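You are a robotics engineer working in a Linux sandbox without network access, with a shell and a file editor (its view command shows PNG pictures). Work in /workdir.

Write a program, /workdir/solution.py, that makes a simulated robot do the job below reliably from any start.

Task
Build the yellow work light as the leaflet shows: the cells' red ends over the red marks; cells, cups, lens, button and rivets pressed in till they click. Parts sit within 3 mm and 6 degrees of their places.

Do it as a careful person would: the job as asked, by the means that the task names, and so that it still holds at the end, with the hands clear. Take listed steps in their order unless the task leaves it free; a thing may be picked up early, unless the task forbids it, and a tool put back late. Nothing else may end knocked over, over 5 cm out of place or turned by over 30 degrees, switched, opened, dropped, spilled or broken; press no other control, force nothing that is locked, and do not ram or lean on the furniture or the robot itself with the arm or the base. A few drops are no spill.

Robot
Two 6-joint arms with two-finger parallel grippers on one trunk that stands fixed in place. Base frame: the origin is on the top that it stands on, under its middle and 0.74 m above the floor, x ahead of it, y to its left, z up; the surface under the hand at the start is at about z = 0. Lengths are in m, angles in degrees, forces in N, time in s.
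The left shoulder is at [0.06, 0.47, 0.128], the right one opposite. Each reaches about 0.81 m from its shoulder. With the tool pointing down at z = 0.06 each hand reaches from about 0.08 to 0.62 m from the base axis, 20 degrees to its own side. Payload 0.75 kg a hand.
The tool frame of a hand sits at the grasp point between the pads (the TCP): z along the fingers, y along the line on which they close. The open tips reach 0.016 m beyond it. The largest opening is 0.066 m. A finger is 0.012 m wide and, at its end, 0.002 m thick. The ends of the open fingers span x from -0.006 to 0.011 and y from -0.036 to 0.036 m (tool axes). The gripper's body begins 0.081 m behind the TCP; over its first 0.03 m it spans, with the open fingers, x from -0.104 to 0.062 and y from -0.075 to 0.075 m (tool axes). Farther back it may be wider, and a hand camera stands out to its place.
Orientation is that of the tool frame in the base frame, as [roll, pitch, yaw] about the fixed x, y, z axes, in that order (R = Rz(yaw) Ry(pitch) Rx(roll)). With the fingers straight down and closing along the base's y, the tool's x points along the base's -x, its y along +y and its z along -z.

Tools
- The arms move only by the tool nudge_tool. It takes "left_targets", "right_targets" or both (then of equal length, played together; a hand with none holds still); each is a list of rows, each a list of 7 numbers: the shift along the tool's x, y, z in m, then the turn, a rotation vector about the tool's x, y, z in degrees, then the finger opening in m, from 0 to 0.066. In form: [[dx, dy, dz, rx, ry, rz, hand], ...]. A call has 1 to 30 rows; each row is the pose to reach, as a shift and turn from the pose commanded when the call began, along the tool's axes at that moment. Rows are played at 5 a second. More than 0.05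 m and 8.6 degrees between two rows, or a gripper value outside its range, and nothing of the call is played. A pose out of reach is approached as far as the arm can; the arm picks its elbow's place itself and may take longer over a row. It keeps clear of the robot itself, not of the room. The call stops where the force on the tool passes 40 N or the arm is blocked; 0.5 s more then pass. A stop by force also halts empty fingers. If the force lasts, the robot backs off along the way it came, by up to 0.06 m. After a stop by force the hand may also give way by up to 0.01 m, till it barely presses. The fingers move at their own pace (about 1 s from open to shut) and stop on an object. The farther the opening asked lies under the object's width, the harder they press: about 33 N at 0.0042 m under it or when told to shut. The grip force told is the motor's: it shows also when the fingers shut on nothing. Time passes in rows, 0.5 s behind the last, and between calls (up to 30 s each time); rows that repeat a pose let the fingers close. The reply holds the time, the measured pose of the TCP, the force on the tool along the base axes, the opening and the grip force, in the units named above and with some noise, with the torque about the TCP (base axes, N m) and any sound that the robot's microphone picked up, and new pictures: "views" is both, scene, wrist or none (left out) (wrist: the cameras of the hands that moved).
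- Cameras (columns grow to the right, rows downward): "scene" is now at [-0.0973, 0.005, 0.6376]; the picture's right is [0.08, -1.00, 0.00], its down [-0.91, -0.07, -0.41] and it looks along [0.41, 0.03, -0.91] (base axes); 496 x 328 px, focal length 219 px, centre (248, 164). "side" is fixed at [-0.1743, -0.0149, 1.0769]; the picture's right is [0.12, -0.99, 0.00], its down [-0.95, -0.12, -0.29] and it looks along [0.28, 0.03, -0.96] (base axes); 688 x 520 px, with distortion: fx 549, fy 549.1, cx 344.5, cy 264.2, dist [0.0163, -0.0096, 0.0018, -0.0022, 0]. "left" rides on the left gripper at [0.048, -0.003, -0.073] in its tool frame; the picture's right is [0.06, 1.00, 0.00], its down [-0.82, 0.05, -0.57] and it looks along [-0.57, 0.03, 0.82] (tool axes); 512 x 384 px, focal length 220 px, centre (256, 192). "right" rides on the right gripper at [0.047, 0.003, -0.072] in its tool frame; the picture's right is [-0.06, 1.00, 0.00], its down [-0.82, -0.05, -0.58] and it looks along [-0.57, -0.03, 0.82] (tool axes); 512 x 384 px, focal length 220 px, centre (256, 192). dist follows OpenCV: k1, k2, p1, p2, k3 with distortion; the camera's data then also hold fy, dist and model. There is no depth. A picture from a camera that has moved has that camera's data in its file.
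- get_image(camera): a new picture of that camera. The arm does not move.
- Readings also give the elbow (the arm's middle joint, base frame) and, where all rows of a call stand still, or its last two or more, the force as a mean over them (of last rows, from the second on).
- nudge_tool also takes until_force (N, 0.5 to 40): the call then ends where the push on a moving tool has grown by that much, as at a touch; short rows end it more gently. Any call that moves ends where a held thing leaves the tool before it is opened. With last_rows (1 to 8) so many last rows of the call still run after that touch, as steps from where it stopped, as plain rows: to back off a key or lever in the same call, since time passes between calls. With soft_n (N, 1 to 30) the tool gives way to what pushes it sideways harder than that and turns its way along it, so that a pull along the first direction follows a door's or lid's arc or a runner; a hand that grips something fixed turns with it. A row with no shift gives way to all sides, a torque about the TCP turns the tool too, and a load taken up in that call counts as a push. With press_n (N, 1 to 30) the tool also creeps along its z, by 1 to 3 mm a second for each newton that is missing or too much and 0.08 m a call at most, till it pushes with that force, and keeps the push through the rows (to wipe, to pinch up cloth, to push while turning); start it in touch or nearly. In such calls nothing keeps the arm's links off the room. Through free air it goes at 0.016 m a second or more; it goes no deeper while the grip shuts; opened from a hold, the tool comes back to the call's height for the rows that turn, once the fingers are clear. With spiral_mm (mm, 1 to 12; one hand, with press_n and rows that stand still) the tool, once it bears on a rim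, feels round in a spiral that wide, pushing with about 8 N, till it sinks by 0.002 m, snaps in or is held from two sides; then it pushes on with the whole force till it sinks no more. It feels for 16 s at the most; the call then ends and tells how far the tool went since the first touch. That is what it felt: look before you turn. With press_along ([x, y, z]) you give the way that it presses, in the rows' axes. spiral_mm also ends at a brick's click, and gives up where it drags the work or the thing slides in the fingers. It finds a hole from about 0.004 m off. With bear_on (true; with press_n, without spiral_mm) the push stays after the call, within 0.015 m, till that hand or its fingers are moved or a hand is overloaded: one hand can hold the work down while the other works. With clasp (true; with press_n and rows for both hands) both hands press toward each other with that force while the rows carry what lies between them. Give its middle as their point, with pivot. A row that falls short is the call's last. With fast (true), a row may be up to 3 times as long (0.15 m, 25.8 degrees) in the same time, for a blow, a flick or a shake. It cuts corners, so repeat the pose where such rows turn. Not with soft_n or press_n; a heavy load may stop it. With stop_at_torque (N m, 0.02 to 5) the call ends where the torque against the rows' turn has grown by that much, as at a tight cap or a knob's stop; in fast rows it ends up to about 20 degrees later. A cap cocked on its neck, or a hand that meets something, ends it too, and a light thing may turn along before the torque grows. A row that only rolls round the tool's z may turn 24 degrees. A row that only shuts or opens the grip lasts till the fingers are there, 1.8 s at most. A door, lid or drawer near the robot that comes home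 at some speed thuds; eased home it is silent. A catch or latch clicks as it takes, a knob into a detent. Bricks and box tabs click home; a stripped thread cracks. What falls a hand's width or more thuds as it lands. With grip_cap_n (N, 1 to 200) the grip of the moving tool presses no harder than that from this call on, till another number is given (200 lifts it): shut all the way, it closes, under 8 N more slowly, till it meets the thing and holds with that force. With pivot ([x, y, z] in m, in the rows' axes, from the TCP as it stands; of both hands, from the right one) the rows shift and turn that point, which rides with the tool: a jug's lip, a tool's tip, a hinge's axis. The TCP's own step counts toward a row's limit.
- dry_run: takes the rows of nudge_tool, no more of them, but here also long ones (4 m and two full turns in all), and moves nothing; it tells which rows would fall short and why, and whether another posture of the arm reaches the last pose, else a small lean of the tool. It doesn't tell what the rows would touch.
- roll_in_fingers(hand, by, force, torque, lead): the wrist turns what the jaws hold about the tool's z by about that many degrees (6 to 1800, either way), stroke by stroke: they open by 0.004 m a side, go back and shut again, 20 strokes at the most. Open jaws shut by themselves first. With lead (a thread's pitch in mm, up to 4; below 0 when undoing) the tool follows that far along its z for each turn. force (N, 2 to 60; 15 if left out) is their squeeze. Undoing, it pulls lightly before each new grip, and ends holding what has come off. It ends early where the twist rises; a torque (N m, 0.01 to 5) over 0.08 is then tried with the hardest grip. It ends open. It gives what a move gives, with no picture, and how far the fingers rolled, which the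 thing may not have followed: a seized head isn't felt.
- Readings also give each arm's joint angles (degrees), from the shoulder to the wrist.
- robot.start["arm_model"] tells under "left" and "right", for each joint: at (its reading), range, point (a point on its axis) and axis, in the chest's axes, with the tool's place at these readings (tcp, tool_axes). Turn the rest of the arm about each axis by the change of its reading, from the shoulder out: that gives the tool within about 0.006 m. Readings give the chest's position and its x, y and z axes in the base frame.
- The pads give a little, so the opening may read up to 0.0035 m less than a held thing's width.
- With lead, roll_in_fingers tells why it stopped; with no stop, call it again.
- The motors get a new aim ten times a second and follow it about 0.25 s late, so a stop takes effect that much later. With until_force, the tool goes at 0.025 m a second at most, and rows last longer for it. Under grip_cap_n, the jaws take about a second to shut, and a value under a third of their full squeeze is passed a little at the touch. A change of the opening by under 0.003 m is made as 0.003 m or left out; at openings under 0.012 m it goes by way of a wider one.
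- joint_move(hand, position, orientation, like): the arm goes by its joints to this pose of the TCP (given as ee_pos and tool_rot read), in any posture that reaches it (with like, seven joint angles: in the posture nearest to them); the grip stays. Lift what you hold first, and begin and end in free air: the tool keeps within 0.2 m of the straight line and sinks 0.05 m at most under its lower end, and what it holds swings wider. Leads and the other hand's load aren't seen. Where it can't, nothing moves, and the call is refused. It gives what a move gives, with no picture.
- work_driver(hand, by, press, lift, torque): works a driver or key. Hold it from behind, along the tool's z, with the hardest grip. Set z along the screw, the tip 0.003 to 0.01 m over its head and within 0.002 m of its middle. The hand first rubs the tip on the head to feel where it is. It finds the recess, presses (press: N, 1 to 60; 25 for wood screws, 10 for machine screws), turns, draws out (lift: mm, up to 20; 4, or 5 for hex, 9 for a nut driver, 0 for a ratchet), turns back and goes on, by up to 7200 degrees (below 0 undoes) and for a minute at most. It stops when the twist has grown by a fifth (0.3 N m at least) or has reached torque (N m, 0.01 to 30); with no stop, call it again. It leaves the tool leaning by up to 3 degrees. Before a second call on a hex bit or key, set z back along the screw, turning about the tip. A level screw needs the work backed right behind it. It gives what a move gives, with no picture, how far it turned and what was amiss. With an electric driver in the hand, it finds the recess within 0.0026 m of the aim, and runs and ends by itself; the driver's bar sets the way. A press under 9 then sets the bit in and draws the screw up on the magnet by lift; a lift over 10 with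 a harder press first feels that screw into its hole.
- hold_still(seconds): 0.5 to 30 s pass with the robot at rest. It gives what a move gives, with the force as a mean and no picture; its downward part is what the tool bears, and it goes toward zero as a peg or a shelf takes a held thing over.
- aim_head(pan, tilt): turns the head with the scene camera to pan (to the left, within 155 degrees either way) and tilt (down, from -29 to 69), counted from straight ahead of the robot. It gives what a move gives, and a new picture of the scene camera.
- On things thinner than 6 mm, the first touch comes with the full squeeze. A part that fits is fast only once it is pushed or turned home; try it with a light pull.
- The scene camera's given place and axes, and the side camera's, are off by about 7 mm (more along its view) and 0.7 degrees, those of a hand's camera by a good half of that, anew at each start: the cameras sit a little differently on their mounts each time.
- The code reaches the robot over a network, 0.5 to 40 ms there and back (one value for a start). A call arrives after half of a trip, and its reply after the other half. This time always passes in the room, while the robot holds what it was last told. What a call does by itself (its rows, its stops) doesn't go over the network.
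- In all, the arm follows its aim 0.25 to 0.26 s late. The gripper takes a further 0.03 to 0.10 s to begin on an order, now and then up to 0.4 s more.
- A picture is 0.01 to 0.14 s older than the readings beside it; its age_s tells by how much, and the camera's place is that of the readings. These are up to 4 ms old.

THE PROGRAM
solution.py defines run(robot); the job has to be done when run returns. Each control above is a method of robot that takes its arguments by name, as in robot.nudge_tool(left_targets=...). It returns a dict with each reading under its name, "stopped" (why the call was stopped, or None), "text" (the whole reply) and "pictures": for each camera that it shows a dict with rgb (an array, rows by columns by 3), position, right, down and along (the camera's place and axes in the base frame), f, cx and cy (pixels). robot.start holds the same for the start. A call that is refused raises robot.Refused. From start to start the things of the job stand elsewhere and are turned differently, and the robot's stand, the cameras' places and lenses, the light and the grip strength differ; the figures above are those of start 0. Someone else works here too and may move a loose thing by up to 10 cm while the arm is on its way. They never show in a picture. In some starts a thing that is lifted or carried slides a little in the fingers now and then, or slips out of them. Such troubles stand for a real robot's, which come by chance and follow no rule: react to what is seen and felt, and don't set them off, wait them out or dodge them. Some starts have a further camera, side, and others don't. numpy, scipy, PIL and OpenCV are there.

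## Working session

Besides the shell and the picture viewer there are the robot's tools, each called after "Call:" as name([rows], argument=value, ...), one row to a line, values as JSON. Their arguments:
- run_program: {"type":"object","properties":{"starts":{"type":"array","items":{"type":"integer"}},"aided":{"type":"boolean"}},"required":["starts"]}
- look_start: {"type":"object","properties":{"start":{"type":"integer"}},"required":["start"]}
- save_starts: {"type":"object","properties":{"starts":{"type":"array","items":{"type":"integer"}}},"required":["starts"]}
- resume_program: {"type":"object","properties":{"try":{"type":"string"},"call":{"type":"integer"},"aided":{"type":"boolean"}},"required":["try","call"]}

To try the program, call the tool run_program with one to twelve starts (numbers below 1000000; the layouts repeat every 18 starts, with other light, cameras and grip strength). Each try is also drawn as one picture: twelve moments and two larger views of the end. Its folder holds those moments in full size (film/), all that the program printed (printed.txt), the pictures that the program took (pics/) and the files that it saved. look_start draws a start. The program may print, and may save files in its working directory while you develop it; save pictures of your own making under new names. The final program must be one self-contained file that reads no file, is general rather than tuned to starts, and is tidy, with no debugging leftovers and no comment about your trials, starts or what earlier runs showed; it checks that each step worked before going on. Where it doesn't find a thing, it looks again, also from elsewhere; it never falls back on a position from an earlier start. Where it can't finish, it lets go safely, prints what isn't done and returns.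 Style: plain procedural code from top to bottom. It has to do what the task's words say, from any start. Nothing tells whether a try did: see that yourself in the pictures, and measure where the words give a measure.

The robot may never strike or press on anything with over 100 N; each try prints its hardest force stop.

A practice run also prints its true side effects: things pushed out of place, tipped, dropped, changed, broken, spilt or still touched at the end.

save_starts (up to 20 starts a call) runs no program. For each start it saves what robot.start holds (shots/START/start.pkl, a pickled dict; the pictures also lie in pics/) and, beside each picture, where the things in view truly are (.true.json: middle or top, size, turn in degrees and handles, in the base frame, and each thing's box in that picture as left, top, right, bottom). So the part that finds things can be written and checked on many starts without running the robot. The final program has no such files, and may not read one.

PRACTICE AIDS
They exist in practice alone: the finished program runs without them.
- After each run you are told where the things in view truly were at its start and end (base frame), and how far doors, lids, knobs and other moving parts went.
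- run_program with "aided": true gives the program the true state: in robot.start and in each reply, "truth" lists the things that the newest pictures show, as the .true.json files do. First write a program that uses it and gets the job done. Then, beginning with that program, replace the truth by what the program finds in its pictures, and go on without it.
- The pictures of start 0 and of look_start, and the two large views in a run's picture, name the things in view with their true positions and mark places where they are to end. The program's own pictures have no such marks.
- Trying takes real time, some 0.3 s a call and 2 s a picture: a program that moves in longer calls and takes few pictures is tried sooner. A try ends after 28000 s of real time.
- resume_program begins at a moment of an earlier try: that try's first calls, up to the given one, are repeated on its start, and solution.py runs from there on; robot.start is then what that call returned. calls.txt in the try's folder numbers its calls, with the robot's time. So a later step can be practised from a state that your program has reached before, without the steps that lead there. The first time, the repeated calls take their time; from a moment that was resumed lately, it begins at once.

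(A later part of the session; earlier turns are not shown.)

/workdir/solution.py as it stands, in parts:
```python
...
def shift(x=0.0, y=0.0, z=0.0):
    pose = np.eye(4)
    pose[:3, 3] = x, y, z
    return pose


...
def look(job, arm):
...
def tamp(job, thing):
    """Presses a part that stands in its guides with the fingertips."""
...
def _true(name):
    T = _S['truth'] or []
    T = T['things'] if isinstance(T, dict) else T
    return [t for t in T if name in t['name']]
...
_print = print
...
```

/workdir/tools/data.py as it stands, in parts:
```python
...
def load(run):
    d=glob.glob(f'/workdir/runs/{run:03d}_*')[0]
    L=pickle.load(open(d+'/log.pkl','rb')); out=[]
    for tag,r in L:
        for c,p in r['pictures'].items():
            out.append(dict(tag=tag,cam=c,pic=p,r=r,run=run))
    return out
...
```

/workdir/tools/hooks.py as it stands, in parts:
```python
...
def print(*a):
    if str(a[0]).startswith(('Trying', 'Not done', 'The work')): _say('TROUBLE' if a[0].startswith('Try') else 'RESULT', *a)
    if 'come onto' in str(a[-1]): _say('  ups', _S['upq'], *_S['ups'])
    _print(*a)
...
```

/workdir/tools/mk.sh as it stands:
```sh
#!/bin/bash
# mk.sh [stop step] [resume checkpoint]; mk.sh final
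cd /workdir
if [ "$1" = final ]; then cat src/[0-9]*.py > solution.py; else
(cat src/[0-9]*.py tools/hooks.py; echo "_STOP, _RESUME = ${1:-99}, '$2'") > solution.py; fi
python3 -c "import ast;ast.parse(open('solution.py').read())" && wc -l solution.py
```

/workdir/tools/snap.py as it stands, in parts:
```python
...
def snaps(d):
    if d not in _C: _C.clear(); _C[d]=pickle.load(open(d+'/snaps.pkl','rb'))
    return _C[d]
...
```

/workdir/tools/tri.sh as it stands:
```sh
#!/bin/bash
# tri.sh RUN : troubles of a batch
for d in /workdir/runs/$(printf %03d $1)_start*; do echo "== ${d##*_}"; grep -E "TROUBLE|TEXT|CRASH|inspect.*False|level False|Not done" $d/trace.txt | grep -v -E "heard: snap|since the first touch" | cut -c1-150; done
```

Call:
run_program(starts=[143,144,145,146,147,148,149,150,151,152,153,154], aided=true)

```text
start 143: the program ran to its end; ended at 1180 s after 701 calls; force stops 0; side effects: none; picture: runs/031_start143/film.png
truly, at the start (base frame, m): work light back middle [0.279, -0.048, 0.022], turned 85.0 degrees; switch board middle [0.361, 0.227, 0.012], turned 62.0 degrees; lamp strip middle [0.114, -0.25, 0.006], turned 2.0 degrees; work light front middle [0.421, -0.332, 0.017], turned 3.0 degrees; lithium cell middle [0.071, 0.325, 0.009], turned 39.0 degrees; lithium cell middle [0.491, 0.301, 0.009], turned -162.0 degrees; beam cup middle [0.366, -0.23, 0.008], turned -142.0 degrees; beam cup middle [0.253, 0.111, 0.008], turned 29.0 degrees; beam cup middle [0.365, -0.019, 0.008], turned -176.0 degrees; beam cup middle [0.298, -0.204, 0.008], turned 1.0 degrees; bar lens middle [0.423, 0.105, 0.006], turned -68.0 degrees; rubber button middle [0.494, 0.252, 0.009], turned -136.0 degrees; push rivet middle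 [0.346, 0.101, 0.006], turned 20.0 degrees; push rivet middle [0.334, 0.324, 0.006], turned 91.0 degrees; push rivet middle [0.144, 0.077, 0.006], turned 43.0 degrees; push rivet middle [0.129, 0.178, 0.006], turned 125.0 degrees
truly, at the end (base frame, m): work light back middle [0.213, -0.023, 0.022], turned -150.0 degrees; switch board middle [0.149, -0.06, 0.034], turned 30.0 degrees; lamp strip middle [0.228, -0.014, 0.025], turned -150.0 degrees; work light front middle [0.213, -0.023, 0.031], turned -150.0 degrees; lithium cell middle [0.201, -0.03, 0.013], turned -150.0 degrees; lithium cell middle [0.264, 0.007, 0.013], turned -150.0 degrees; beam cup middle [0.243, -0.006, 0.036], turned -141.0 degrees; beam cup middle [0.213, -0.023, 0.036], turned -29.0 degrees; beam cup middle [0.184, -0.04, 0.036], turned -26.0 degrees; beam cup middle [0.272, 0.012, 0.036], turned -13.0 degrees; bar lens middle [0.227, -0.015, 0.051], turned 30.0 degrees; rubber button middle [0.149, -0.06, 0.049], turned 103.0 degrees; push rivet middle [0.139, -0.087, 0.046], turned -132.0 degrees; push rivet middle [0.287, 0.042, 0.046], turned 22.0 degrees; push rivet middle [0.12, -0.054, 0.046], turned 58.0 degrees; push rivet middle [0.306, 0.009, 0.046], turned -30.0 degrees
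Trying again: stopped in row 6 (left hand): the held thing left the tool; the commanded pose is now the measured one
Trying again: the button has moved
The work light is built.
651  1180 END cpu 40

start 144: the program ran to its end; ended at 1070 s after 670 calls; force stops 0; side effects: none; picture: runs/031_start144/film.png
truly, at the start (base frame, m): work light back middle [0.325, -0.036, 0.022], turned -90.0 degrees; switch board middle [0.17, 0.152, 0.012], turned -168.0 degrees; lamp strip middle [0.297, -0.383, 0.006], turned 84.0 degrees; work light front middle [0.378, -0.296, 0.017], turned -93.0 degrees; lithium cell middle [0.161, 0.041, 0.009], turned -40.0 degrees; lithium cell middle [0.086, 0.139, 0.009], turned 151.0 degrees; beam cup middle [0.428, -0.112, 0.008], turned -114.0 degrees; beam cup middle [0.475, -0.358, 0.008], turned -175.0 degrees; beam cup middle [0.193, -0.353, 0.008], turned 179.0 degrees; beam cup middle [0.051, -0.259, 0.008], turned -10.0 degrees; bar lens middle [0.432, 0.115, 0.006], turned 61.0 degrees; rubber button middle [0.384, 0.225, 0.009], turned 130.0 degrees; push rivet middle [0.086, 0.344, 0.006], turned 54.0 degrees; push rivet middle [0.336, 0.332, 0.006], turned -4.0 degrees; push rivet middle [0.316, 0.141, 0.006], turned -115.0 degrees; push rivet middle [0.328, 0.151, 0.006], turned 24.0 degrees
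truly, at the end (base frame, m): work light back middle [0.248, -0.039, 0.022], turned 14.0 degrees; switch board middle [0.32, -0.021, 0.034], turned -166.0 degrees; lamp strip middle [0.231, -0.043, 0.025], turned 14.0 degrees; work light front middle [0.248, -0.039, 0.031], turned 14.0 degrees; lithium cell middle [0.262, -0.035, 0.013], turned 15.0 degrees; lithium cell middle [0.191, -0.053, 0.013], turned 14.0 degrees; beam cup middle [0.248, -0.038, 0.036], turned -145.0 degrees; beam cup middle [0.215, -0.047, 0.036], turned -26.0 degrees; beam cup middle [0.281, -0.03, 0.036], turned 162.0 degrees; beam cup middle [0.182, -0.055, 0.036], turned 79.0 degrees; bar lens middle [0.231, -0.043, 0.051], turned -166.0 degrees; rubber button middle [0.32, -0.021, 0.049], turned -172.0 degrees; push rivet middle [0.16, -0.081, 0.046], turned -136.0 degrees; push rivet middle [0.15, -0.044, 0.046], turned 117.0 degrees; push rivet middle [0.346, -0.034, 0.046], turned -56.0 degrees; push rivet middle [0.337, 0.003, 0.046], turned 56.0 degrees
The work light is built.
599  1070 END cpu 39

start 145: the program ran to its end; ended at 1137 s after 699 calls; force stops 0; side effects: none; picture: runs/031_start145/film.png
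truly, at the start (base frame, m): work light back middle [0.362, -0.215, 0.022], turned -103.0 degrees; switch board middle [0.493, -0.003, 0.012], turned -18.0 degrees; lamp strip middle [0.363, -0.432, 0.006], turned 1.0 degrees; work light front middle [0.48, -0.214, 0.017], turned -91.0 degrees; lithium cell middle [0.312, 0.254, 0.009], turned 157.0 degrees; lithium cell middle [0.552, 0.255, 0.009], turned 30.0 degrees; beam cup middle [0.187, -0.103, 0.008], turned -22.0 degrees; beam cup middle [0.384, -0.052, 0.008], turned -5.0 degrees; beam cup middle [0.219, -0.388, 0.008], turned 120.0 degrees; beam cup middle [0.118, -0.204, 0.008], turned -44.0 degrees; bar lens middle [0.493, 0.143, 0.006], turned -94.0 degrees; rubber button middle [0.468, -0.062, 0.009], turned 13.0 degrees; push rivet middle [0.246, 0.22, 0.006], turned -169.0 degrees; push rivet middle [0.257, 0.148, 0.012], turned 16.0 degrees; push rivet middle [0.368, 0.059, 0.006], turned -150.0 degrees; push rivet middle [0.423, 0.247, 0.006], turned -113.0 degrees
truly, at the end (base frame, m): work light back middle [0.172, 0.056, 0.022], turned -91.0 degrees; switch board middle [0.172, -0.019, 0.034], turned 89.0 degrees; lamp strip middle [0.173, 0.072, 0.025], turned -91.0 degrees; work light front middle [0.172, 0.055, 0.031], turned -91.0 degrees; lithium cell middle [0.173, 0.115, 0.013], turned -91.0 degrees; lithium cell middle [0.172, 0.042, 0.013], turned -91.0 degrees; beam cup middle [0.173, 0.055, 0.036], turned -24.0 degrees; beam cup middle [0.172, 0.021, 0.036], turned -127.0 degrees; beam cup middle [0.174, 0.123, 0.036], turned 163.0 degrees; beam cup middle [0.173, 0.089, 0.036], turned -46.0 degrees; bar lens middle [0.173, 0.072, 0.051], turned -91.0 degrees; rubber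 button middle [0.172, -0.019, 0.049], turned -123.0 degrees; push rivet middle [0.154, 0.152, 0.046], turned 102.0 degrees; push rivet middle [0.192, 0.151, 0.046], turned 29.0 degrees; push rivet middle [0.19, -0.04, 0.046], turned 13.0 degrees; push rivet middle [0.152, -0.04, 0.046], turned 57.0 degrees
Trying again: the switch has moved
The work light is built.
645  1137 END cpu 41

start 146: the program ran to its end; ended at 1076 s after 640 calls; force stops 0; side effects: none; picture: runs/031_start146/film.png
truly, at the start (base frame, m): work light back middle [0.316, 0.074, 0.022], turned 87.0 degrees; switch board middle [0.394, 0.318, 0.012], turned -108.0 degrees; lamp strip middle [0.189, -0.087, 0.006], turned -92.0 degrees; work light front middle [0.507, -0.198, 0.017], turned 32.0 degrees; lithium cell middle [0.176, 0.31, 0.009], turned -67.0 degrees; lithium cell middle [0.327, 0.242, 0.009], turned -50.0 degrees; beam cup middle [0.166, 0.043, 0.008], turned -5.0 degrees; beam cup middle [0.243, 0.16, 0.008], turned 149.0 degrees; beam cup middle [0.409, -0.005, 0.008], turned 141.0 degrees; beam cup middle [0.304, -0.132, 0.008], turned 138.0 degrees; bar lens middle [0.472, 0.166, 0.006], turned -82.0 degrees; rubber button middle [0.383, 0.151, 0.009], turned 132.0 degrees; push rivet middle [0.482, 0.426, 0.006], turned 137.0 degrees; push rivet middle [0.456, 0.31, 0.006], turned 67.0 degrees; push rivet middle [0.387, 0.429, 0.006], turned 43.0 degrees; push rivet middle [0.398, 0.372, 0.006], turned 24.0 degrees
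truly, at the end (base frame, m): work light back middle [0.246, 0.036, 0.022], turned -14.0 degrees; switch board middle [0.318, 0.018, 0.034], turned -14.0 degrees; lamp strip middle [0.23, 0.04, 0.025], turned -14.0 degrees; work light front middle [0.246, 0.035, 0.031], turned -14.0 degrees; beam cup middle [0.181, 0.053, 0.036], turned -124.0 degrees; beam cup middle [0.214, 0.044, 0.036], turned 30.0 degrees; beam cup middle [0.28, 0.027, 0.036], turned 172.0 degrees; beam cup middle [0.247, 0.036, 0.036], turned 94.0 degrees; bar lens middle [0.23, 0.04, 0.051], turned 165.0 degrees; rubber button middle [0.318, 0.018, 0.049], turned 163.0 degrees; push rivet middle [0.335, -0.006, 0.046], turned 63.0 degrees; push rivet middle [0.344, 0.031, 0.046], turned 42.0 degrees; push rivet middle [0.149, 0.041, 0.046], turned 120.0 degrees; push rivet middle [0.158, 0.077, 0.046], turned 156.0 degrees; key torch middle [0.285, -0.59, 0.011], turned 71.0 degrees; parts stand middle [0.298, 0.41, 0.011], turned -90.0 degrees
The work light is built.
608  1076 END cpu 37

start 147: the program ran to its end; ended at 1117 s after 630 calls; force stops 0; side effects: none; picture: runs/031_start147/film.png
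truly, at the start (base frame, m): work light back middle [0.244, 0.138, 0.022], turned 4.0 degrees; switch board middle [0.471, 0.184, 0.012], turned 139.0 degrees; lamp strip middle [0.132, -0.164, 0.006], turned 141.0 degrees; work light front middle [0.372, -0.311, 0.017], turned -95.0 degrees; lithium cell middle [0.36, 0.509, 0.009], turned 9.0 degrees; lithium cell middle [0.292, 0.389, 0.012], turned 163.0 degrees; beam cup middle [0.394, 0.007, 0.008], turned 61.0 degrees; beam cup middle [0.398, 0.099, 0.008], turned 42.0 degrees; beam cup middle [0.282, -0.092, 0.008], turned -140.0 degrees; beam cup middle [0.317, -0.018, 0.008], turned -71.0 degrees; bar lens middle [0.472, -0.084, 0.006], turned -104.0 degrees; rubber button middle [0.255, 0.023, 0.009], turned 75.0 degrees; push rivet middle [0.295, 0.046, 0.006], turned -160.0 degrees; push rivet middle [0.476, 0.233, 0.006], turned 58.0 degrees; push rivet middle [0.486, 0.092, 0.006], turned -10.0 degrees; push rivet middle [0.336, 0.231, 0.006], turned 41.0 degrees
truly, at the end (base frame, m): work light back middle [0.248, 0.135, 0.022], turned 4.0 degrees; switch board middle [0.322, 0.14, 0.034], turned -176.0 degrees; lamp strip middle [0.231, 0.133, 0.025], turned 4.0 degrees; work light front middle [0.248, 0.134, 0.031], turned 4.0 degrees; lithium cell middle [0.189, 0.13, 0.013], turned 4.0 degrees; beam cup middle [0.282, 0.137, 0.036], turned 21.0 degrees; beam cup middle [0.214, 0.132, 0.036], turned -91.0 degrees; beam cup middle [0.18, 0.129, 0.036], turned 120.0 degrees; beam cup middle [0.248, 0.134, 0.036], turned -23.0 degrees; bar lens middle [0.231, 0.133, 0.051], turned 4.0 degrees; rubber button middle [0.322, 0.14, 0.049], turned 139.0 degrees; push rivet middle [0.345, 0.123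, 0.046], turned -136.0 degrees; push rivet middle [0.151, 0.147, 0.046], turned -175.0 degrees; push rivet middle [0.342, 0.161, 0.046], turned 2.0 degrees; push rivet middle [0.154, 0.109, 0.046], turned 176.0 degrees; parts stand middle [0.362, 0.367, 0.011], turned -86.0 degrees
The work light is built.
630  1117 END cpu 43

start 148: the program ran to its end; ended at 1275 s after 853 calls; force stops 1, the hardest at 42 N; side effects: none; picture: runs/031_start148/film.png
truly, at the start (base frame, m): work light back middle [0.272, 0.086, 0.022], turned -89.0 degrees; switch board middle [0.201, 0.191, 0.012], turned 70.0 degrees; lamp strip middle [0.155, -0.246, 0.006], turned -163.0 degrees; work light front middle [0.39, -0.155, 0.017], turned 104.0 degrees; lithium cell middle [0.403, 0.228, 0.009], turned -175.0 degrees; lithium cell middle [0.396, 0.48, 0.009], turned -28.0 degrees; beam cup middle [0.355, 0.146, 0.008], turned -16.0 degrees; beam cup middle [0.301, -0.098, 0.008], turned -68.0 degrees; beam cup middle [0.116, 0.077, 0.008], turned 122.0 degrees; beam cup middle [0.305, -0.348, 0.008], turned -168.0 degrees; bar lens middle [0.409, 0.075, 0.006], turned -89.0 degrees; rubber button middle [0.216, 0.434, 0.009], turned -98.0 degrees; push rivet middle [0.198, 0.238, 0.006], turned 60.0 degrees; push rivet middle [0.428, 0.429, 0.006], turned -29.0 degrees; push rivet middle [0.2, 0.077, 0.006], turned -121.0 degrees; push rivet middle [0.102, 0.274, 0.006], turned -154.0 degrees
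truly, at the end (base frame, m): work light back middle [0.249, -0.03, 0.022], turned -165.0 degrees; switch board middle [0.178, -0.05, 0.034], turned 15.0 degrees; lamp strip middle [0.266, -0.025, 0.025], turned -165.0 degrees; work light front middle [0.249, -0.03, 0.031], turned -165.0 degrees; lithium cell middle [0.235, -0.033, 0.013], turned -165.0 degrees; lithium cell middle [0.305, -0.014, 0.013], turned -165.0 degrees; beam cup middle [0.249, -0.03, 0.036], turned 28.0 degrees; beam cup middle [0.216, -0.039, 0.036], turned 67.0 degrees; beam cup middle [0.282, -0.021, 0.036], turned 76.0 degrees; beam cup middle [0.315, -0.012, 0.036], turned 177.0 degrees; bar lens middle [0.265, -0.025, 0.051], turned 15.0 degrees; rubber button middle [0.178, -0.05, 0.049], turned 113.0 degrees; push rivet middle [0.346, -0.023, 0.046], turned -31.0 degrees; push rivet middle [0.151, -0.037, 0.046], turned 45.0 degrees; push rivet middle [0.161, -0.073, 0.046], turned 51.0 degrees; push rivet middle [0.336, 0.014, 0.046], turned 61.0 degrees
The work light is built.
726  1275 END cpu 50

start 149: the program ran to its end; ended at 1171 s after 719 calls; force stops 0; side effects: none; picture: runs/031_start149/film.png
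truly, at the start (base frame, m): work light back middle [0.293, 0.061, 0.022], turned -94.0 degrees; switch board middle [0.197, 0.463, 0.012], turned -99.0 degrees; lamp strip middle [0.147, 0.064, 0.006], turned -96.0 degrees; work light front middle [0.389, -0.186, 0.017], turned -103.0 degrees; lithium cell middle [0.208, 0.153, 0.009], turned -89.0 degrees; lithium cell middle [0.377, 0.212, 0.009], turned -35.0 degrees; beam cup middle [0.182, -0.161, 0.008], turned -24.0 degrees; beam cup middle [0.518, -0.264, 0.008], turned -129.0 degrees; beam cup middle [0.208, -0.295, 0.008], turned 109.0 degrees; beam cup middle [0.283, -0.097, 0.008], turned -121.0 degrees; bar lens middle [0.4, 0.021, 0.006], turned 54.0 degrees; rubber button middle [0.474, 0.35, 0.009], turned 174.0 degrees; push rivet middle [0.085, 0.093, 0.006], turned 127.0 degrees; push rivet middle [0.423, 0.142, 0.006], turned -15.0 degrees; push rivet middle [0.441, 0.21, 0.006], turned -60.0 degrees; push rivet middle [0.121, 0.277, 0.006], turned -104.0 degrees
truly, at the end (base frame, m): work light back middle [0.236, -0.027, 0.022], turned -150.0 degrees; switch board middle [0.173, -0.065, 0.034], turned 30.0 degrees; lamp strip middle [0.251, -0.018, 0.025], turned -150.0 degrees; work light front middle [0.237, -0.027, 0.031], turned -149.0 degrees; lithium cell middle [0.287, 0.003, 0.013], turned -150.0 degrees; lithium cell middle [0.224, -0.034, 0.014], turned -149.0 degrees; beam cup middle [0.266, -0.01, 0.036], turned -53.0 degrees; beam cup middle [0.207, -0.044, 0.036], turned -173.0 degrees; beam cup middle [0.295, 0.007, 0.036], turned 97.0 degrees; beam cup middle [0.236, -0.027, 0.036], turned -135.0 degrees; bar lens middle [0.251, -0.018, 0.051], turned -150.0 degrees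; rubber button middle [0.173, -0.065, 0.049], turned 45.0 degrees; push rivet middle [0.329, 0.005, 0.046], turned -44.0 degrees; push rivet middle [0.163, -0.092, 0.046], turned 75.0 degrees; push rivet middle [0.144, -0.06, 0.046], turned 63.0 degrees; push rivet middle [0.31, 0.038, 0.046], turned 31.0 degrees
The work light is built.
673  1171 END cpu 43

start 150: the program ran to its end; ended at 1085 s after 620 calls; force stops 0; side effects: none; picture: runs/031_start150/film.png
truly, at the start (base frame, m): work light back middle [0.309, 0.009, 0.022], turned -50.0 degrees; switch board middle [0.474, 0.373, 0.012], turned 173.0 degrees; lamp strip middle [0.288, -0.254, 0.006], turned 149.0 degrees; work light front middle [0.485, -0.17, 0.017], turned 94.0 degrees; lithium cell middle [0.248, 0.436, 0.009], turned 168.0 degrees; lithium cell middle [0.136, 0.139, 0.009], turned 26.0 degrees; beam cup middle [0.392, -0.163, 0.008], turned -89.0 degrees; beam cup middle [0.134, -0.027, 0.008], turned 122.0 degrees; beam cup middle [0.401, -0.242, 0.008], turned -171.0 degrees; beam cup middle [0.448, -0.348, 0.008], turned 142.0 degrees; bar lens middle [0.473, 0.036, 0.006], turned 69.0 degrees; rubber button middle [0.289, 0.516, 0.009], turned 12.0 degrees; push rivet middle [0.448, 0.261, 0.006], turned 45.0 degrees; push rivet middle [0.49, 0.26, 0.006], turned 21.0 degrees; push rivet middle [0.459, 0.188, 0.006], turned 98.0 degrees; push rivet middle [0.329, 0.32, 0.012], turned 121.0 degrees
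truly, at the end (base frame, m): work light back middle [0.239, 0.039, 0.022], turned 166.0 degrees; switch board middle [0.167, 0.057, 0.034], turned -15.0 degrees; lamp strip middle [0.255, 0.035, 0.025], turned 166.0 degrees; work light front middle [0.239, 0.039, 0.031], turned 166.0 degrees; lithium cell middle [0.296, 0.024, 0.013], turned 166.0 degrees; lithium cell middle [0.225, 0.042, 0.013], turned 166.0 degrees; beam cup middle [0.205, 0.047, 0.036], turned 31.0 degrees; beam cup middle [0.238, 0.039, 0.036], turned 167.0 degrees; beam cup middle [0.304, 0.022, 0.036], turned 144.0 degrees; beam cup middle [0.271, 0.03, 0.036], turned 127.0 degrees; bar lens middle [0.256, 0.035, 0.051], turned -14.0 degrees; rubber button middle [0.167, 0.057, 0.049], turned 161.0 degrees; push rivet middle [0.327, -0.003, 0.046], turned 41.0 degrees; push rivet middle [0.15, 0.081, 0.046], turned 106.0 degrees; push rivet middle [0.141, 0.044, 0.046], turned 133.0 degrees; push rivet middle [0.336, 0.034, 0.046], turned 29.0 degrees
The work light is built.
604  1085 END cpu 41

start 151: the program ran to its end; ended at 1196 s after 834 calls; force stops 0; side effects: none; picture: runs/031_start151/film.png
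truly, at the start (base frame, m): work light back middle [0.271, 0.1, 0.022], turned -79.0 degrees; switch board middle [0.214, 0.513, 0.012], turned -101.0 degrees; lamp strip middle [0.193, -0.239, 0.006], turned 79.0 degrees; work light front middle [0.337, -0.293, 0.017], turned -95.0 degrees; lithium cell middle [0.363, 0.368, 0.009], turned -86.0 degrees; lithium cell middle [0.123, 0.084, 0.009], turned 57.0 degrees; beam cup middle [0.143, -0.076, 0.008], turned 143.0 degrees; beam cup middle [0.18, 0.048, 0.008], turned 86.0 degrees; beam cup middle [0.193, 0.098, 0.008], turned 91.0 degrees; beam cup middle [0.241, -0.046, 0.008], turned -95.0 degrees; bar lens middle [0.434, 0.161, 0.006], turned 76.0 degrees; rubber button middle [0.052, 0.285, 0.009], turned -69.0 degrees; push rivet middle [0.317, 0.242, 0.006], turned 23.0 degrees; push rivet middle [0.218, 0.397, 0.012], turned -3.0 degrees; push rivet middle [0.123, 0.023, 0.006], turned 157.0 degrees; push rivet middle [0.413, 0.265, 0.006], turned 64.0 degrees
truly, at the end (base frame, m): work light back middle [0.273, 0.103, 0.022], turned -78.0 degrees; switch board middle [0.288, 0.03, 0.034], turned -78.0 degrees; lamp strip middle [0.27, 0.12, 0.025], turned -78.0 degrees; work light front middle [0.273, 0.103, 0.031], turned -78.0 degrees; lithium cell middle [0.261, 0.16, 0.013], turned -78.0 degrees; lithium cell middle [0.276, 0.089, 0.013], turned -78.0 degrees; beam cup middle [0.266, 0.136, 0.036], turned -55.0 degrees; beam cup middle [0.273, 0.103, 0.036], turned 113.0 degrees; beam cup middle [0.259, 0.17, 0.036], turned -108.0 degrees; beam cup middle [0.28, 0.07, 0.036], turned -99.0 degrees; bar lens middle [0.27, 0.119, 0.051], turned -78.0 degrees; rubber button middle [0.288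, 0.03, 0.049], turned -58.0 degrees; push rivet middle [0.272, 0.2, 0.046], turned 96.0 degrees; push rivet middle [0.235, 0.193, 0.046], turned 136.0 degrees; push rivet middle [0.311, 0.012, 0.046], turned 61.0 degrees; push rivet middle [0.274, 0.005, 0.046], turned -168.0 degrees
Trying again: the cell has moved
The work light is built.
681  1196 END cpu 46

start 152: the program ran to its end; ended at 1264 s after 816 calls; force stops 0; side effects: none; picture: runs/031_start152/film.png
truly, at the start (base frame, m): work light back middle [0.336, -0.081, 0.022], turned -104.0 degrees; switch board middle [0.436, -0.148, 0.012], turned -9.0 degrees; lamp strip middle [0.318, -0.482, 0.006], turned -7.0 degrees; work light front middle [0.494, -0.32, 0.017], turned -85.0 degrees; lithium cell middle [0.425, 0.046, 0.009], turned 74.0 degrees; lithium cell middle [0.41, 0.189, 0.009], turned -106.0 degrees; beam cup middle [0.485, 0.003, 0.008], turned -22.0 degrees; beam cup middle [0.119, -0.19, 0.008], turned -67.0 degrees; beam cup middle [0.291, -0.312, 0.008], turned 47.0 degrees; beam cup middle [0.215, -0.204, 0.008], turned -113.0 degrees; bar lens middle [0.506, -0.123, 0.006], turned 95.0 degrees; rubber button middle [0.221, 0.365, 0.009], turned 136.0 degrees; push rivet middle [0.178, 0.252, 0.006], turned 168.0 degrees; push rivet middle [0.246, -0.123, 0.006], turned 135.0 degrees; push rivet middle [0.212, -0.011, 0.006], turned 151.0 degrees; push rivet middle [0.136, 0.229, 0.006], turned 52.0 degrees
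truly, at the end (base frame, m): work light back middle [0.237, -0.035, 0.022], turned 15.0 degrees; switch board middle [0.309, -0.016, 0.034], turned 14.0 degrees; lamp strip middle [0.221, -0.038, 0.025], turned 14.0 degrees; work light front middle [0.237, -0.035, 0.031], turned 15.0 degrees; lithium cell middle [0.251, -0.031, 0.013], turned 15.0 degrees; lithium cell middle [0.18, -0.049, 0.014], turned 14.0 degrees; beam cup middle [0.27, -0.026, 0.036], turned 22.0 degrees; beam cup middle [0.204, -0.043, 0.036], turned 36.0 degrees; beam cup middle [0.171, -0.051, 0.036], turned -150.0 degrees; beam cup middle [0.237, -0.034, 0.036], turned -133.0 degrees; bar lens middle [0.221, -0.039, 0.051], turned -165.0 degrees; rubber button middle [0.309, -0.016, 0.049], turned 180.0 degrees; push rivet middle [0.14, -0.04, 0.046], turned -120.0 degrees; push rivet middle [0.325, 0.008, 0.046], turned 152.0 degrees; push rivet middle [0.149, -0.077, 0.046], turned -97.0 degrees; push rivet middle [0.335, -0.029, 0.046], turned 38.0 degrees
The work light is built.
691  1264 END cpu 47

start 153: the program ran to its end; ended at 1117 s after 629 calls; force stops 0; side effects: none; picture: runs/031_start153/film.png
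truly, at the start (base frame, m): work light back middle [0.186, -0.089, 0.022], turned -84.0 degrees; switch board middle [0.022, 0.125, 0.012], turned 158.0 degrees; lamp strip middle [0.121, -0.301, 0.006], turned -152.0 degrees; work light front middle [0.316, -0.476, 0.017], turned 143.0 degrees; lithium cell middle [0.352, 0.326, 0.009], turned 54.0 degrees; lithium cell middle [0.06, 0.221, 0.009], turned 139.0 degrees; beam cup middle [0.335, -0.043, 0.008], turned -149.0 degrees; beam cup middle [0.295, -0.16, 0.008], turned -145.0 degrees; beam cup middle [0.064, -0.188, 0.008], turned 73.0 degrees; beam cup middle [0.491, -0.34, 0.008], turned -77.0 degrees; bar lens middle [0.39, 0.084, 0.006], turned -81.0 degrees; rubber button middle [0.283, -0.085, 0.009], turned 137.0 degrees; push rivet middle [0.252, 0.017, 0.006], turned 47.0 degrees; push rivet middle [0.352, -0.128, 0.006], turned 130.0 degrees; push rivet middle [0.101, -0.034, 0.006], turned 10.0 degrees; push rivet middle [0.281, 0.058, 0.006], turned 21.0 degrees
truly, at the end (base frame, m): work light back middle [0.19, -0.094, 0.022], turned -84.0 degrees; switch board middle [0.198, -0.167, 0.034], turned -85.0 degrees; lamp strip middle [0.189, -0.077, 0.025], turned -84.0 degrees; work light front middle [0.191, -0.094, 0.031], turned -84.0 degrees; lithium cell middle [0.191, -0.107, 0.013], turned -84.0 degrees; lithium cell middle [0.184, -0.035, 0.013], turned -85.0 degrees; beam cup middle [0.194, -0.128, 0.036], turned 82.0 degrees; beam cup middle [0.187, -0.06, 0.036], turned -108.0 degrees; beam cup middle [0.184, -0.026, 0.036], turned 80.0 degrees; beam cup middle [0.191, -0.094, 0.036], turned 5.0 degrees; bar lens middle [0.189, -0.077, 0.052], turned -85.0 degrees; rubber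 button middle [0.198, -0.167, 0.049], turned -7.0 degrees; push rivet middle [0.219, -0.187, 0.046], turned -121.0 degrees; push rivet middle [0.181, -0.191, 0.046], turned -158.0 degrees; push rivet middle [0.162, 0.0, 0.046], turned 83.0 degrees; push rivet middle [0.199, 0.004, 0.046], turned 13.0 degrees
The work light is built.
628  1117 END cpu 51

start 154: the program ran to its end; ended at 1091 s after 627 calls; force stops 0; side effects: none; picture: runs/031_start154/film.png
truly, at the start (base frame, m): work light back middle [0.335, -0.045, 0.022], turned -93.0 degrees; switch board middle [0.464, 0.26, 0.012], turned -71.0 degrees; lamp strip middle [0.268, -0.268, 0.006], turned -167.0 degrees; work light front middle [0.443, -0.384, 0.017], turned 81.0 degrees; lithium cell middle [0.154, 0.342, 0.009], turned 174.0 degrees; lithium cell middle [0.199, -0.001, 0.009], turned -108.0 degrees; beam cup middle [0.265, -0.13, 0.008], turned -53.0 degrees; beam cup middle [0.402, -0.175, 0.008], turned 106.0 degrees; beam cup middle [0.562, -0.339, 0.008], turned -62.0 degrees; beam cup middle [0.312, -0.394, 0.008], turned -140.0 degrees; bar lens middle [0.407, 0.089, 0.006], turned 85.0 degrees; rubber button middle [0.373, 0.191, 0.009], turned -77.0 degrees; push rivet middle [0.157, 0.062, 0.006], turned -137.0 degrees; push rivet middle [0.178, 0.16, 0.006], turned 166.0 degrees; push rivet middle [0.302, -0.189, 0.006], turned -135.0 degrees; push rivet middle [0.188, -0.173, 0.006], turned 143.0 degrees
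truly, at the end (base frame, m): work light back middle [0.237, -0.037, 0.022], turned -166.0 degrees; switch board middle [0.165, -0.055, 0.034], turned 14.0 degrees; lamp strip middle [0.253, -0.032, 0.025], turned -166.0 degrees; work light front middle [0.236, -0.036, 0.031], turned -166.0 degrees; lithium cell middle [0.223, -0.04, 0.014], turned -165.0 degrees; lithium cell middle [0.294, -0.022, 0.014], turned -166.0 degrees; beam cup middle [0.27, -0.028, 0.036], turned -84.0 degrees; beam cup middle [0.237, -0.036, 0.036], turned 91.0 degrees; beam cup middle [0.204, -0.044, 0.036], turned 118.0 degrees; beam cup middle [0.303, -0.019, 0.036], turned -141.0 degrees; bar lens middle [0.253, -0.032, 0.051], turned -166.0 degrees; rubber button middle [0.165, -0.055, 0.049], turned 163.0 degrees; push rivet middle [0.148, -0.079, 0.046], turned -16.0 degrees; push rivet middle [0.334, -0.031, 0.046], turned -30.0 degrees; push rivet middle [0.139, -0.042, 0.046], turned -116.0 degrees; push rivet middle [0.325, 0.005, 0.046], turned -29.0 degrees
Trying again: the back has moved
The work light is built.
610  1091 END cpu 39
```

```bash
cd /workdir; tools/tri.sh 31; a=$(grep -n "STEP 9 lens" runs/031_start153/trace.txt | head -1 | cut -d: -f1); sed -n "$a,+42p" runs/031_start153/trace.txt | cut -c1-260 | grep -v -E "reset|sight"
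```

```text
== start143
 88   190    TEXT stopped in row 6 (left hand): the held thing left the tool; the commanded pose is now the measured one
 88   190 TROUBLE Trying again: stopped in row 6 (left hand): the held thing left the tool; the commanded pose is now the measured one
413   753 TROUBLE Trying again: the button has moved
== start144
222   408  inspect cup False
== start145
143   290 TROUBLE Trying again: the switch has moved
== start146
== start147
== start148
== start149
== start150
== start151
 51   121 TROUBLE Trying again: the cell has moved
== start152
== start153
100   203   level False
== start154
 56   110 TROUBLE Trying again: the back has moved
327   565 STEP 9 lens
330   574   fit lens r28 s0.96 n135 step [ 0.4  1.1 -0.1 -0.  -0.3  0.2] at [389.7  89.4  -1.   99.5] 0.1s
330   574  inspect lens True
330   574  plan lens cost 5.5 left open 47 tool [ 384.   123.4   20.8 -180.    -0.    99.5] -> [ 184.   -38.4   66.5 -180.     0.1   96.3] 0.1s
334   583   fit lens r9 s0.86 n112 step [ 1.  -0.1  0.7 -0.1  0.2  0.5] at [389.7  90.4  -0.3 100. ] 0.0s
334   583   align 0 from [ 1.  -0.8 -2.7  0.2  0.  -0.6] to [ 1.  -0.8 -2.7  0.2  0.  -0.6] trim [ -3 -16   0  -5  17  -8]
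336   586   sink -1.0,0.4,5.3/4 -0.0,0.4,0.5/4 miss [-0.   0.4  0.5  0.3  0.3 -0.4]
337   587   grip 34.9 33.4
339   589   hold True step [-2.3  0.5  2.3  0.1 -0.   0.3] open 34.9
341   593   fit back r10 s0.90 n108 step [ 0.7  0.3 -0.6  0.   0.1 -0.1] at [189.9 -90.3  -0.5 -83.8] 0.1s
344   598   hold True step [ 0.2 -0.5 -2.2 -0.2  1.  -0.2] open 34.9
344   598   track [ 0.3  0.  -0.2  0.  -0.1 -0. ]
345   601   align 1 from [ 0.1  1.4 -2.1  1.5  0.   0.2] to [-0.   0.4 -1.3 -0.  -0.4  0.1] trim [  6 -21 -24 -26  24  18]
347   604   sink 0.4,-0.5,3.7/9 0.5,-1.0,3.5/12 miss [ 0.5 -1.   3.5 -0.2  0.1 -0.1]
351   608    TEXT heard: snap
352   609   press -0.1,0.1,-0.1/13 -0.1,0.1,-0.2/16 -0.2,0.1,-0.5/21 -0.2,0.2,-0.7/25 -0.0,0.3,-0.5/-2
356   614   track [-0.3  0.8  0.2 -0.   0.   0.2]
356   614 DONE lens by hand [ 1.  -0.4  0.7] back [0.188, -0.092, 0.022] -84.0 | cup[34.1 -0.6 36. ] y166 t0; cup[-34.1   0.6  36. ] y-24 t0; cup[-68.4   0.1  36. ] y164 t0; cup[ 0.  0. 36.] y89 t0; lens[-17.1  -0.2  52. ] y-1 t0
356   614 STEP 10 button
359   623   fit button r28 s0.94 n47 step [-1.6  1.1  0.  -0.   0.   0. ] at [284.9 -82.4   0.   -0. ] 0.0s
359   623  inspect button True
359   623  plan button cost 4.8 right open 27 tool [ 286.7  -79.4   26.5  180.    -0.  -120. ] -> [ 199.2 -167.1   66.2 -180.     0.1   96.3] 3.1s
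362   632   fit button r9 s0.92 n56 step [-0.  -0.3 -0.3  0.  -0.  -0. ] at [284.9 -82.7  -0.3  -0. ] 0.0s
362   632   align 0 from [-0.2  0.5 -1.5 -0.1  0.1 -0.1] to [-0.2  0.5 -1.5 -0.1  0.1 -0.1] trim [  1 -17   4  -5   4  -5]
365   636   sink -0.1,-0.0,8.8/4 -0.0,0.1,3.4/4 -0.2,-0.0,0.8/4 miss [-0.2 -0.   0.8 -0.2  0.   0. ]
366   637   grip 12.8 33.0
368   639   hold True step [ 0.   0.1  0.1  0.  -0.1 -0. ] open 12.8
371   646   fit back r10 s0.87 n140 step [-0.3 -0.7 -0.1  0.   0.6 -0.1] at [190.  -90.   -0.6 -83.8] 0.0s
374   651   hold True step [ 0.1  0.  -1.   0.  -0.  -0. ] open 14.4
374   651   track [ 0.2  0.2  0.  -0.1  0.2  0. ]
375   654   align 1 from [-0.1  1.2  0.8  0.1 -0.1 -0.2] to [-0.3 -0.5 -0.1 -0.1  0.1  0.2] trim [  6   0  -1 -13  10  16]
378   658   sink 0.1,0.3,10.3/5 0.3,1.7,5.0/7 0.4,2.9,4.7/20 miss [ 0.4  2.9  4.7  0.4 -0.2  0.3]
379   659    TEXT heard: snap
380   660   press -0.3,-0.6,-0.7/13 -0.5,-0.5,-0.6/-1
384   664   track [-0.9 -0.2 -0.1  0.   0.1  0.1]
384   664 DONE button by hand [-1.6  0.3  2.2] back [0.188, -0.092, 0.022] -84.0 | cup[-34.1   0.6  36. ] y-24 t0; cup[-68.4   0.1  36. ] y164 t0; cup[ 0.  0. 36.] y89 t0; lens[-17.1  -0.2  52. ] y-1 t0; button[73.3 -0.7 49. ] y78 t0
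384   664 STEP 11 rivet
386   669   fit rivet r28 s0.91 n36 step [ 0.1  8.8 13.9 59.4  0.   0. ] at [ 99.  -38.9   0.1  59.4] 0.2s
386   669  inspect rivet True
386   669  plan rivet cost inf 0.3s
386   669  plan rivet cost 5.0 left open 23.2 tool [ 98.2 -40.1  19.1 180.   10.   59.4] -> [ 291.2  -39.3   19.  -180.    10.  -150. ] 0.1s
```

```bash
cd /workdir; python3 - <<'E'
import pickle,glob,re
S=pickle.load(open('runs/031_start153/snaps.pkl','rb'))
for s in S:
    if s[0] in (344,356,374,384) or s is S[-1]:
        T=s[4]; T=T['things'] if isinstance(T,dict) else T
        print(s[0],[t for t in T if 'lens' in t['name'] or 'front' in t['name']][-2:] if s[0] in(356,) else [(t['name'][-5:],t['centre'],t['tilt']) for t in T if 'lens' in t['name'] or 'front' in t['name']])
import collections
C=collections.Counter()
for d in sorted(glob.glob('runs/02[1-9]_start*')+glob.glob('runs/03*_start*')):
    try: L=open(d+'/trace.txt').read().split('\n')
    except Exception: continue
    for i,l in enumerate(L):
        if 'DONE lens' in l:
            m=re.search(r'lens\[\s*(\S+)\s+(\S+)\s+([\d.]+)\s*\]',l)
            if not m: continue
            C[m[3]]+=1
            if m[3]!='51.': print(d,m[0],[x[:200] for x in L[i-8:i] if 'press' in x or 'tamp' in x])
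print(C)
E
for s in 143 144 145 146 147 148 149 150; do grep -B6 "DONE lens" runs/031_start$s/trace.txt | grep -E " press " | cut -c1-200; done
```

```text
344 [('front', [0.187, -0.092, 0.031], 0), (' lens', [0.186, -0.074, 0.057], 1)]
356 [{'name': 'work light front', 'centre': [0.188, -0.092, 0.031], 'size': [0.21, 0.056, 0.034], 'yaw': -84.0, 'tilt': 0, 'foot_top_z': [0.014, 0.048]}, {'name': 'bar lens', 'centre': [0.186, -0.075, 0.052], 'size': [0.142, 0.036, 0.011], 'yaw': -85.0, 'tilt': 0, 'foot_top_z': [0.045, 0.058]}]
374 [('front', [0.188, -0.092, 0.031], 0), (' lens', [0.186, -0.075, 0.052], 0)]
384 [('front', [0.188, -0.091, 0.031], 0), (' lens', [0.186, -0.075, 0.052], 0)]
621 [('front', [0.191, -0.094, 0.031], 0), (' lens', [0.189, -0.077, 0.052], 0)]
runs/023_start97 lens[-16.3   0.1  52. ] ['348   653   press -0.1,0.0,-0.5/13 -0.1,0.0,-0.4/-4']
runs/031_start153 lens[-17.1  -0.2  52. ] ['352   609   press -0.1,0.1,-0.1/13 -0.1,0.1,-0.2/16 -0.2,0.1,-0.5/21 -0.2,0.2,-0.7/25 -0.0,0.3,-0.5/-2']
Counter({'51.': 90, '52.': 2})
402   727   press 0.0,-0.0,-0.5/14 0.3,-0.3,-0.4/17 0.2,0.1,-0.9/28 0.1,-0.1,-0.8/-2
375   668   press 0.0,-0.1,-0.1/15 -0.1,0.0,-0.6/19 -0.1,0.2,-1.2/28 0.1,0.4,-1.0/-3
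425   756   press 0.1,0.1,0.0/14 0.1,0.1,-0.1/22 0.1,0.2,-0.2/25 0.1,0.4,-0.9/31 0.2,1.0,-1.0/-3
404   725   press -0.0,-0.0,-0.4/13 -0.3,-0.1,-0.8/20 -0.6,0.0,-1.3/24 -0.5,0.0,-1.1/-1
404   736   press -0.0,0.3,-0.6/13 -0.0,0.4,-1.1/19 -0.0,0.4,-1.1/23 0.3,0.3,-1.6/30 0.2,0.1,-1.5/-2
441   782   press 0.0,0.1,-0.1/17 0.0,0.1,-0.2/19 0.0,0.1,-0.4/25 -0.3,0.3,-1.6/35 -0.5,0.2,-1.3/-2
412   722   press -0.0,0.1,0.0/15 -0.0,0.1,-0.5/19 -0.1,0.1,-0.5/23 0.0,0.4,-1.1/30 0.1,0.5,-0.9/3
396   707   press -0.1,0.0,-0.1/13 -0.1,0.0,-0.2/16 -0.7,-0.2,-1.1/28 -0.5,-0.3,-1.0/-2
```

```bash
cd /workdir; ls runs/031_start153/ck_*; grep -n -E " 61[2-5]\.[0-9]" runs/031_start153/calls.txt | cut -c1-120 | head; python3 - <<'E'
import pickle
for st in (143,144,150,152):
    S=pickle.load(open(f'runs/031_start{st}/snaps.pkl','rb')); T=S[-1][4]; T=T['things'] if isinstance(T,dict) else T
    print(st,[(t['centre'][2],t['foot_top_z']) for t in T if 'lens' in t['name']])
E
tools/mk.sh 99 /workdir/runs/031_start153/ck_356.pkl; cat >> solution.py <<'E'
def build(job, steps):
    def show(tag):
        look(job, job['arms']['left']); _print(tag, job['clicks'], [(t['centre'], t['foot_top_z'], t['tilt']) for t in _true('lens')])
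    show('before')
    for x in (-17, 30, -64):
        tamp(job, {'kind': 'button', 'pose': job['back']['pose'] @ shift(x, 0, 55.7 - 17)})
        show('after %d' % x)
E
```

```text
runs/031_start153/ck_041.pkl
runs/031_start153/ck_073.pkl
runs/031_start153/ck_121.pkl
runs/031_start153/ck_154.pkl
runs/031_start153/ck_178.pkl
runs/031_start153/ck_208.pkl
runs/031_start153/ck_236.pkl
runs/031_start153/ck_267.pkl
runs/031_start153/ck_297.pkl
runs/031_start153/ck_327.pkl
runs/031_start153/ck_356.pkl
runs/031_start153/ck_384.pkl
runs/031_start153/ck_410.pkl
runs/031_start153/ck_463.pkl
runs/031_start153/ck_497.pkl
runs/031_start153/ck_551.pkl
runs/031_start153/ck_580.pkl
356:356 612.8 s nudge_tool
357:357 613.5 s nudge_tool
143 [(0.051, [0.046, 0.057])]
144 [(0.051, [0.046, 0.057])]
150 [(0.051, [0.046, 0.057])]
152 [(0.051, [0.046, 0.057])]
2203 solution.py
```

Call:
resume_program(try="031_start153", call=357, aided=true)

```text
start 153: the program ran to its end; ended at 694 s after 57 calls; force stops 3, the hardest at 45 N; side effects: none; picture: runs/032_start153/film.png
truly, at the start (base frame, m): work light back middle [0.186, -0.089, 0.022], turned -84.0 degrees; switch board middle [0.022, 0.125, 0.012], turned 158.0 degrees; lamp strip middle [0.121, -0.301, 0.006], turned -152.0 degrees; work light front middle [0.316, -0.476, 0.017], turned 143.0 degrees; lithium cell middle [0.352, 0.326, 0.009], turned 54.0 degrees; lithium cell middle [0.06, 0.221, 0.009], turned 139.0 degrees; beam cup middle [0.335, -0.043, 0.008], turned -149.0 degrees; beam cup middle [0.295, -0.16, 0.008], turned -145.0 degrees; beam cup middle [0.064, -0.188, 0.008], turned 73.0 degrees; beam cup middle [0.491, -0.34, 0.008], turned -77.0 degrees; bar lens middle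 [0.39, 0.084, 0.006], turned -81.0 degrees; rubber button middle [0.283, -0.085, 0.009], turned 137.0 degrees; push rivet middle [0.252, 0.017, 0.006], turned 47.0 degrees; push rivet middle [0.352, -0.128, 0.006], turned 130.0 degrees; push rivet middle [0.101, -0.034, 0.006], turned 10.0 degrees; push rivet middle [0.281, 0.058, 0.006], turned 21.0 degrees
truly, at the end (base frame, m): work light back middle [0.188, -0.092, 0.022], turned -84.0 degrees; switch board middle [0.195, -0.165, 0.034], turned -84.0 degrees; lamp strip middle [0.187, -0.075, 0.025], turned -84.0 degrees; work light front middle [0.188, -0.091, 0.031], turned -84.0 degrees; lithium cell middle [0.189, -0.106, 0.013], turned -84.0 degrees; lithium cell middle [0.182, -0.033, 0.013], turned -85.0 degrees; beam cup middle [0.192, -0.126, 0.036], turned 82.0 degrees; beam cup middle [0.185, -0.058, 0.036], turned -108.0 degrees; beam cup middle [0.182, -0.024, 0.036], turned 80.0 degrees; beam cup middle [0.188, -0.092, 0.036], turned 5.0 degrees; bar lens middle [0.187, -0.075, 0.051], turned -85.0 degrees; rubber button middle [0.283, -0.085, 0.009], turned 137.0 degrees; push rivet middle [0.252, 0.017, 0.006], turned 47.0 degrees; push rivet middle [0.352, -0.128, 0.006], turned 130.0 degrees; push rivet middle [0.101, -0.034, 0.006], turned 10.0 degrees; push rivet middle [0.281, 0.058, 0.006], turned 21.0 degrees
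before 7 [([0.186, -0.075, 0.052], [0.045, 0.058], 0)]
after -17 7 [([0.186, -0.076, 0.051], [0.046, 0.057], 0)]
after 30 7 [([0.186, -0.074, 0.051], [0.046, 0.057], 0)]
after -64 7 [([0.187, -0.075, 0.051], [0.046, 0.057], 0)]
413   694 END cpu 2
```

```bash
cd /workdir; tools/mk.sh; tail -2 solution.py
```

```text
2203 solution.py
        _pk.dump(_S['snaps'], open('snaps.pkl', 'wb'))
_STOP, _RESUME = 99, ''
```

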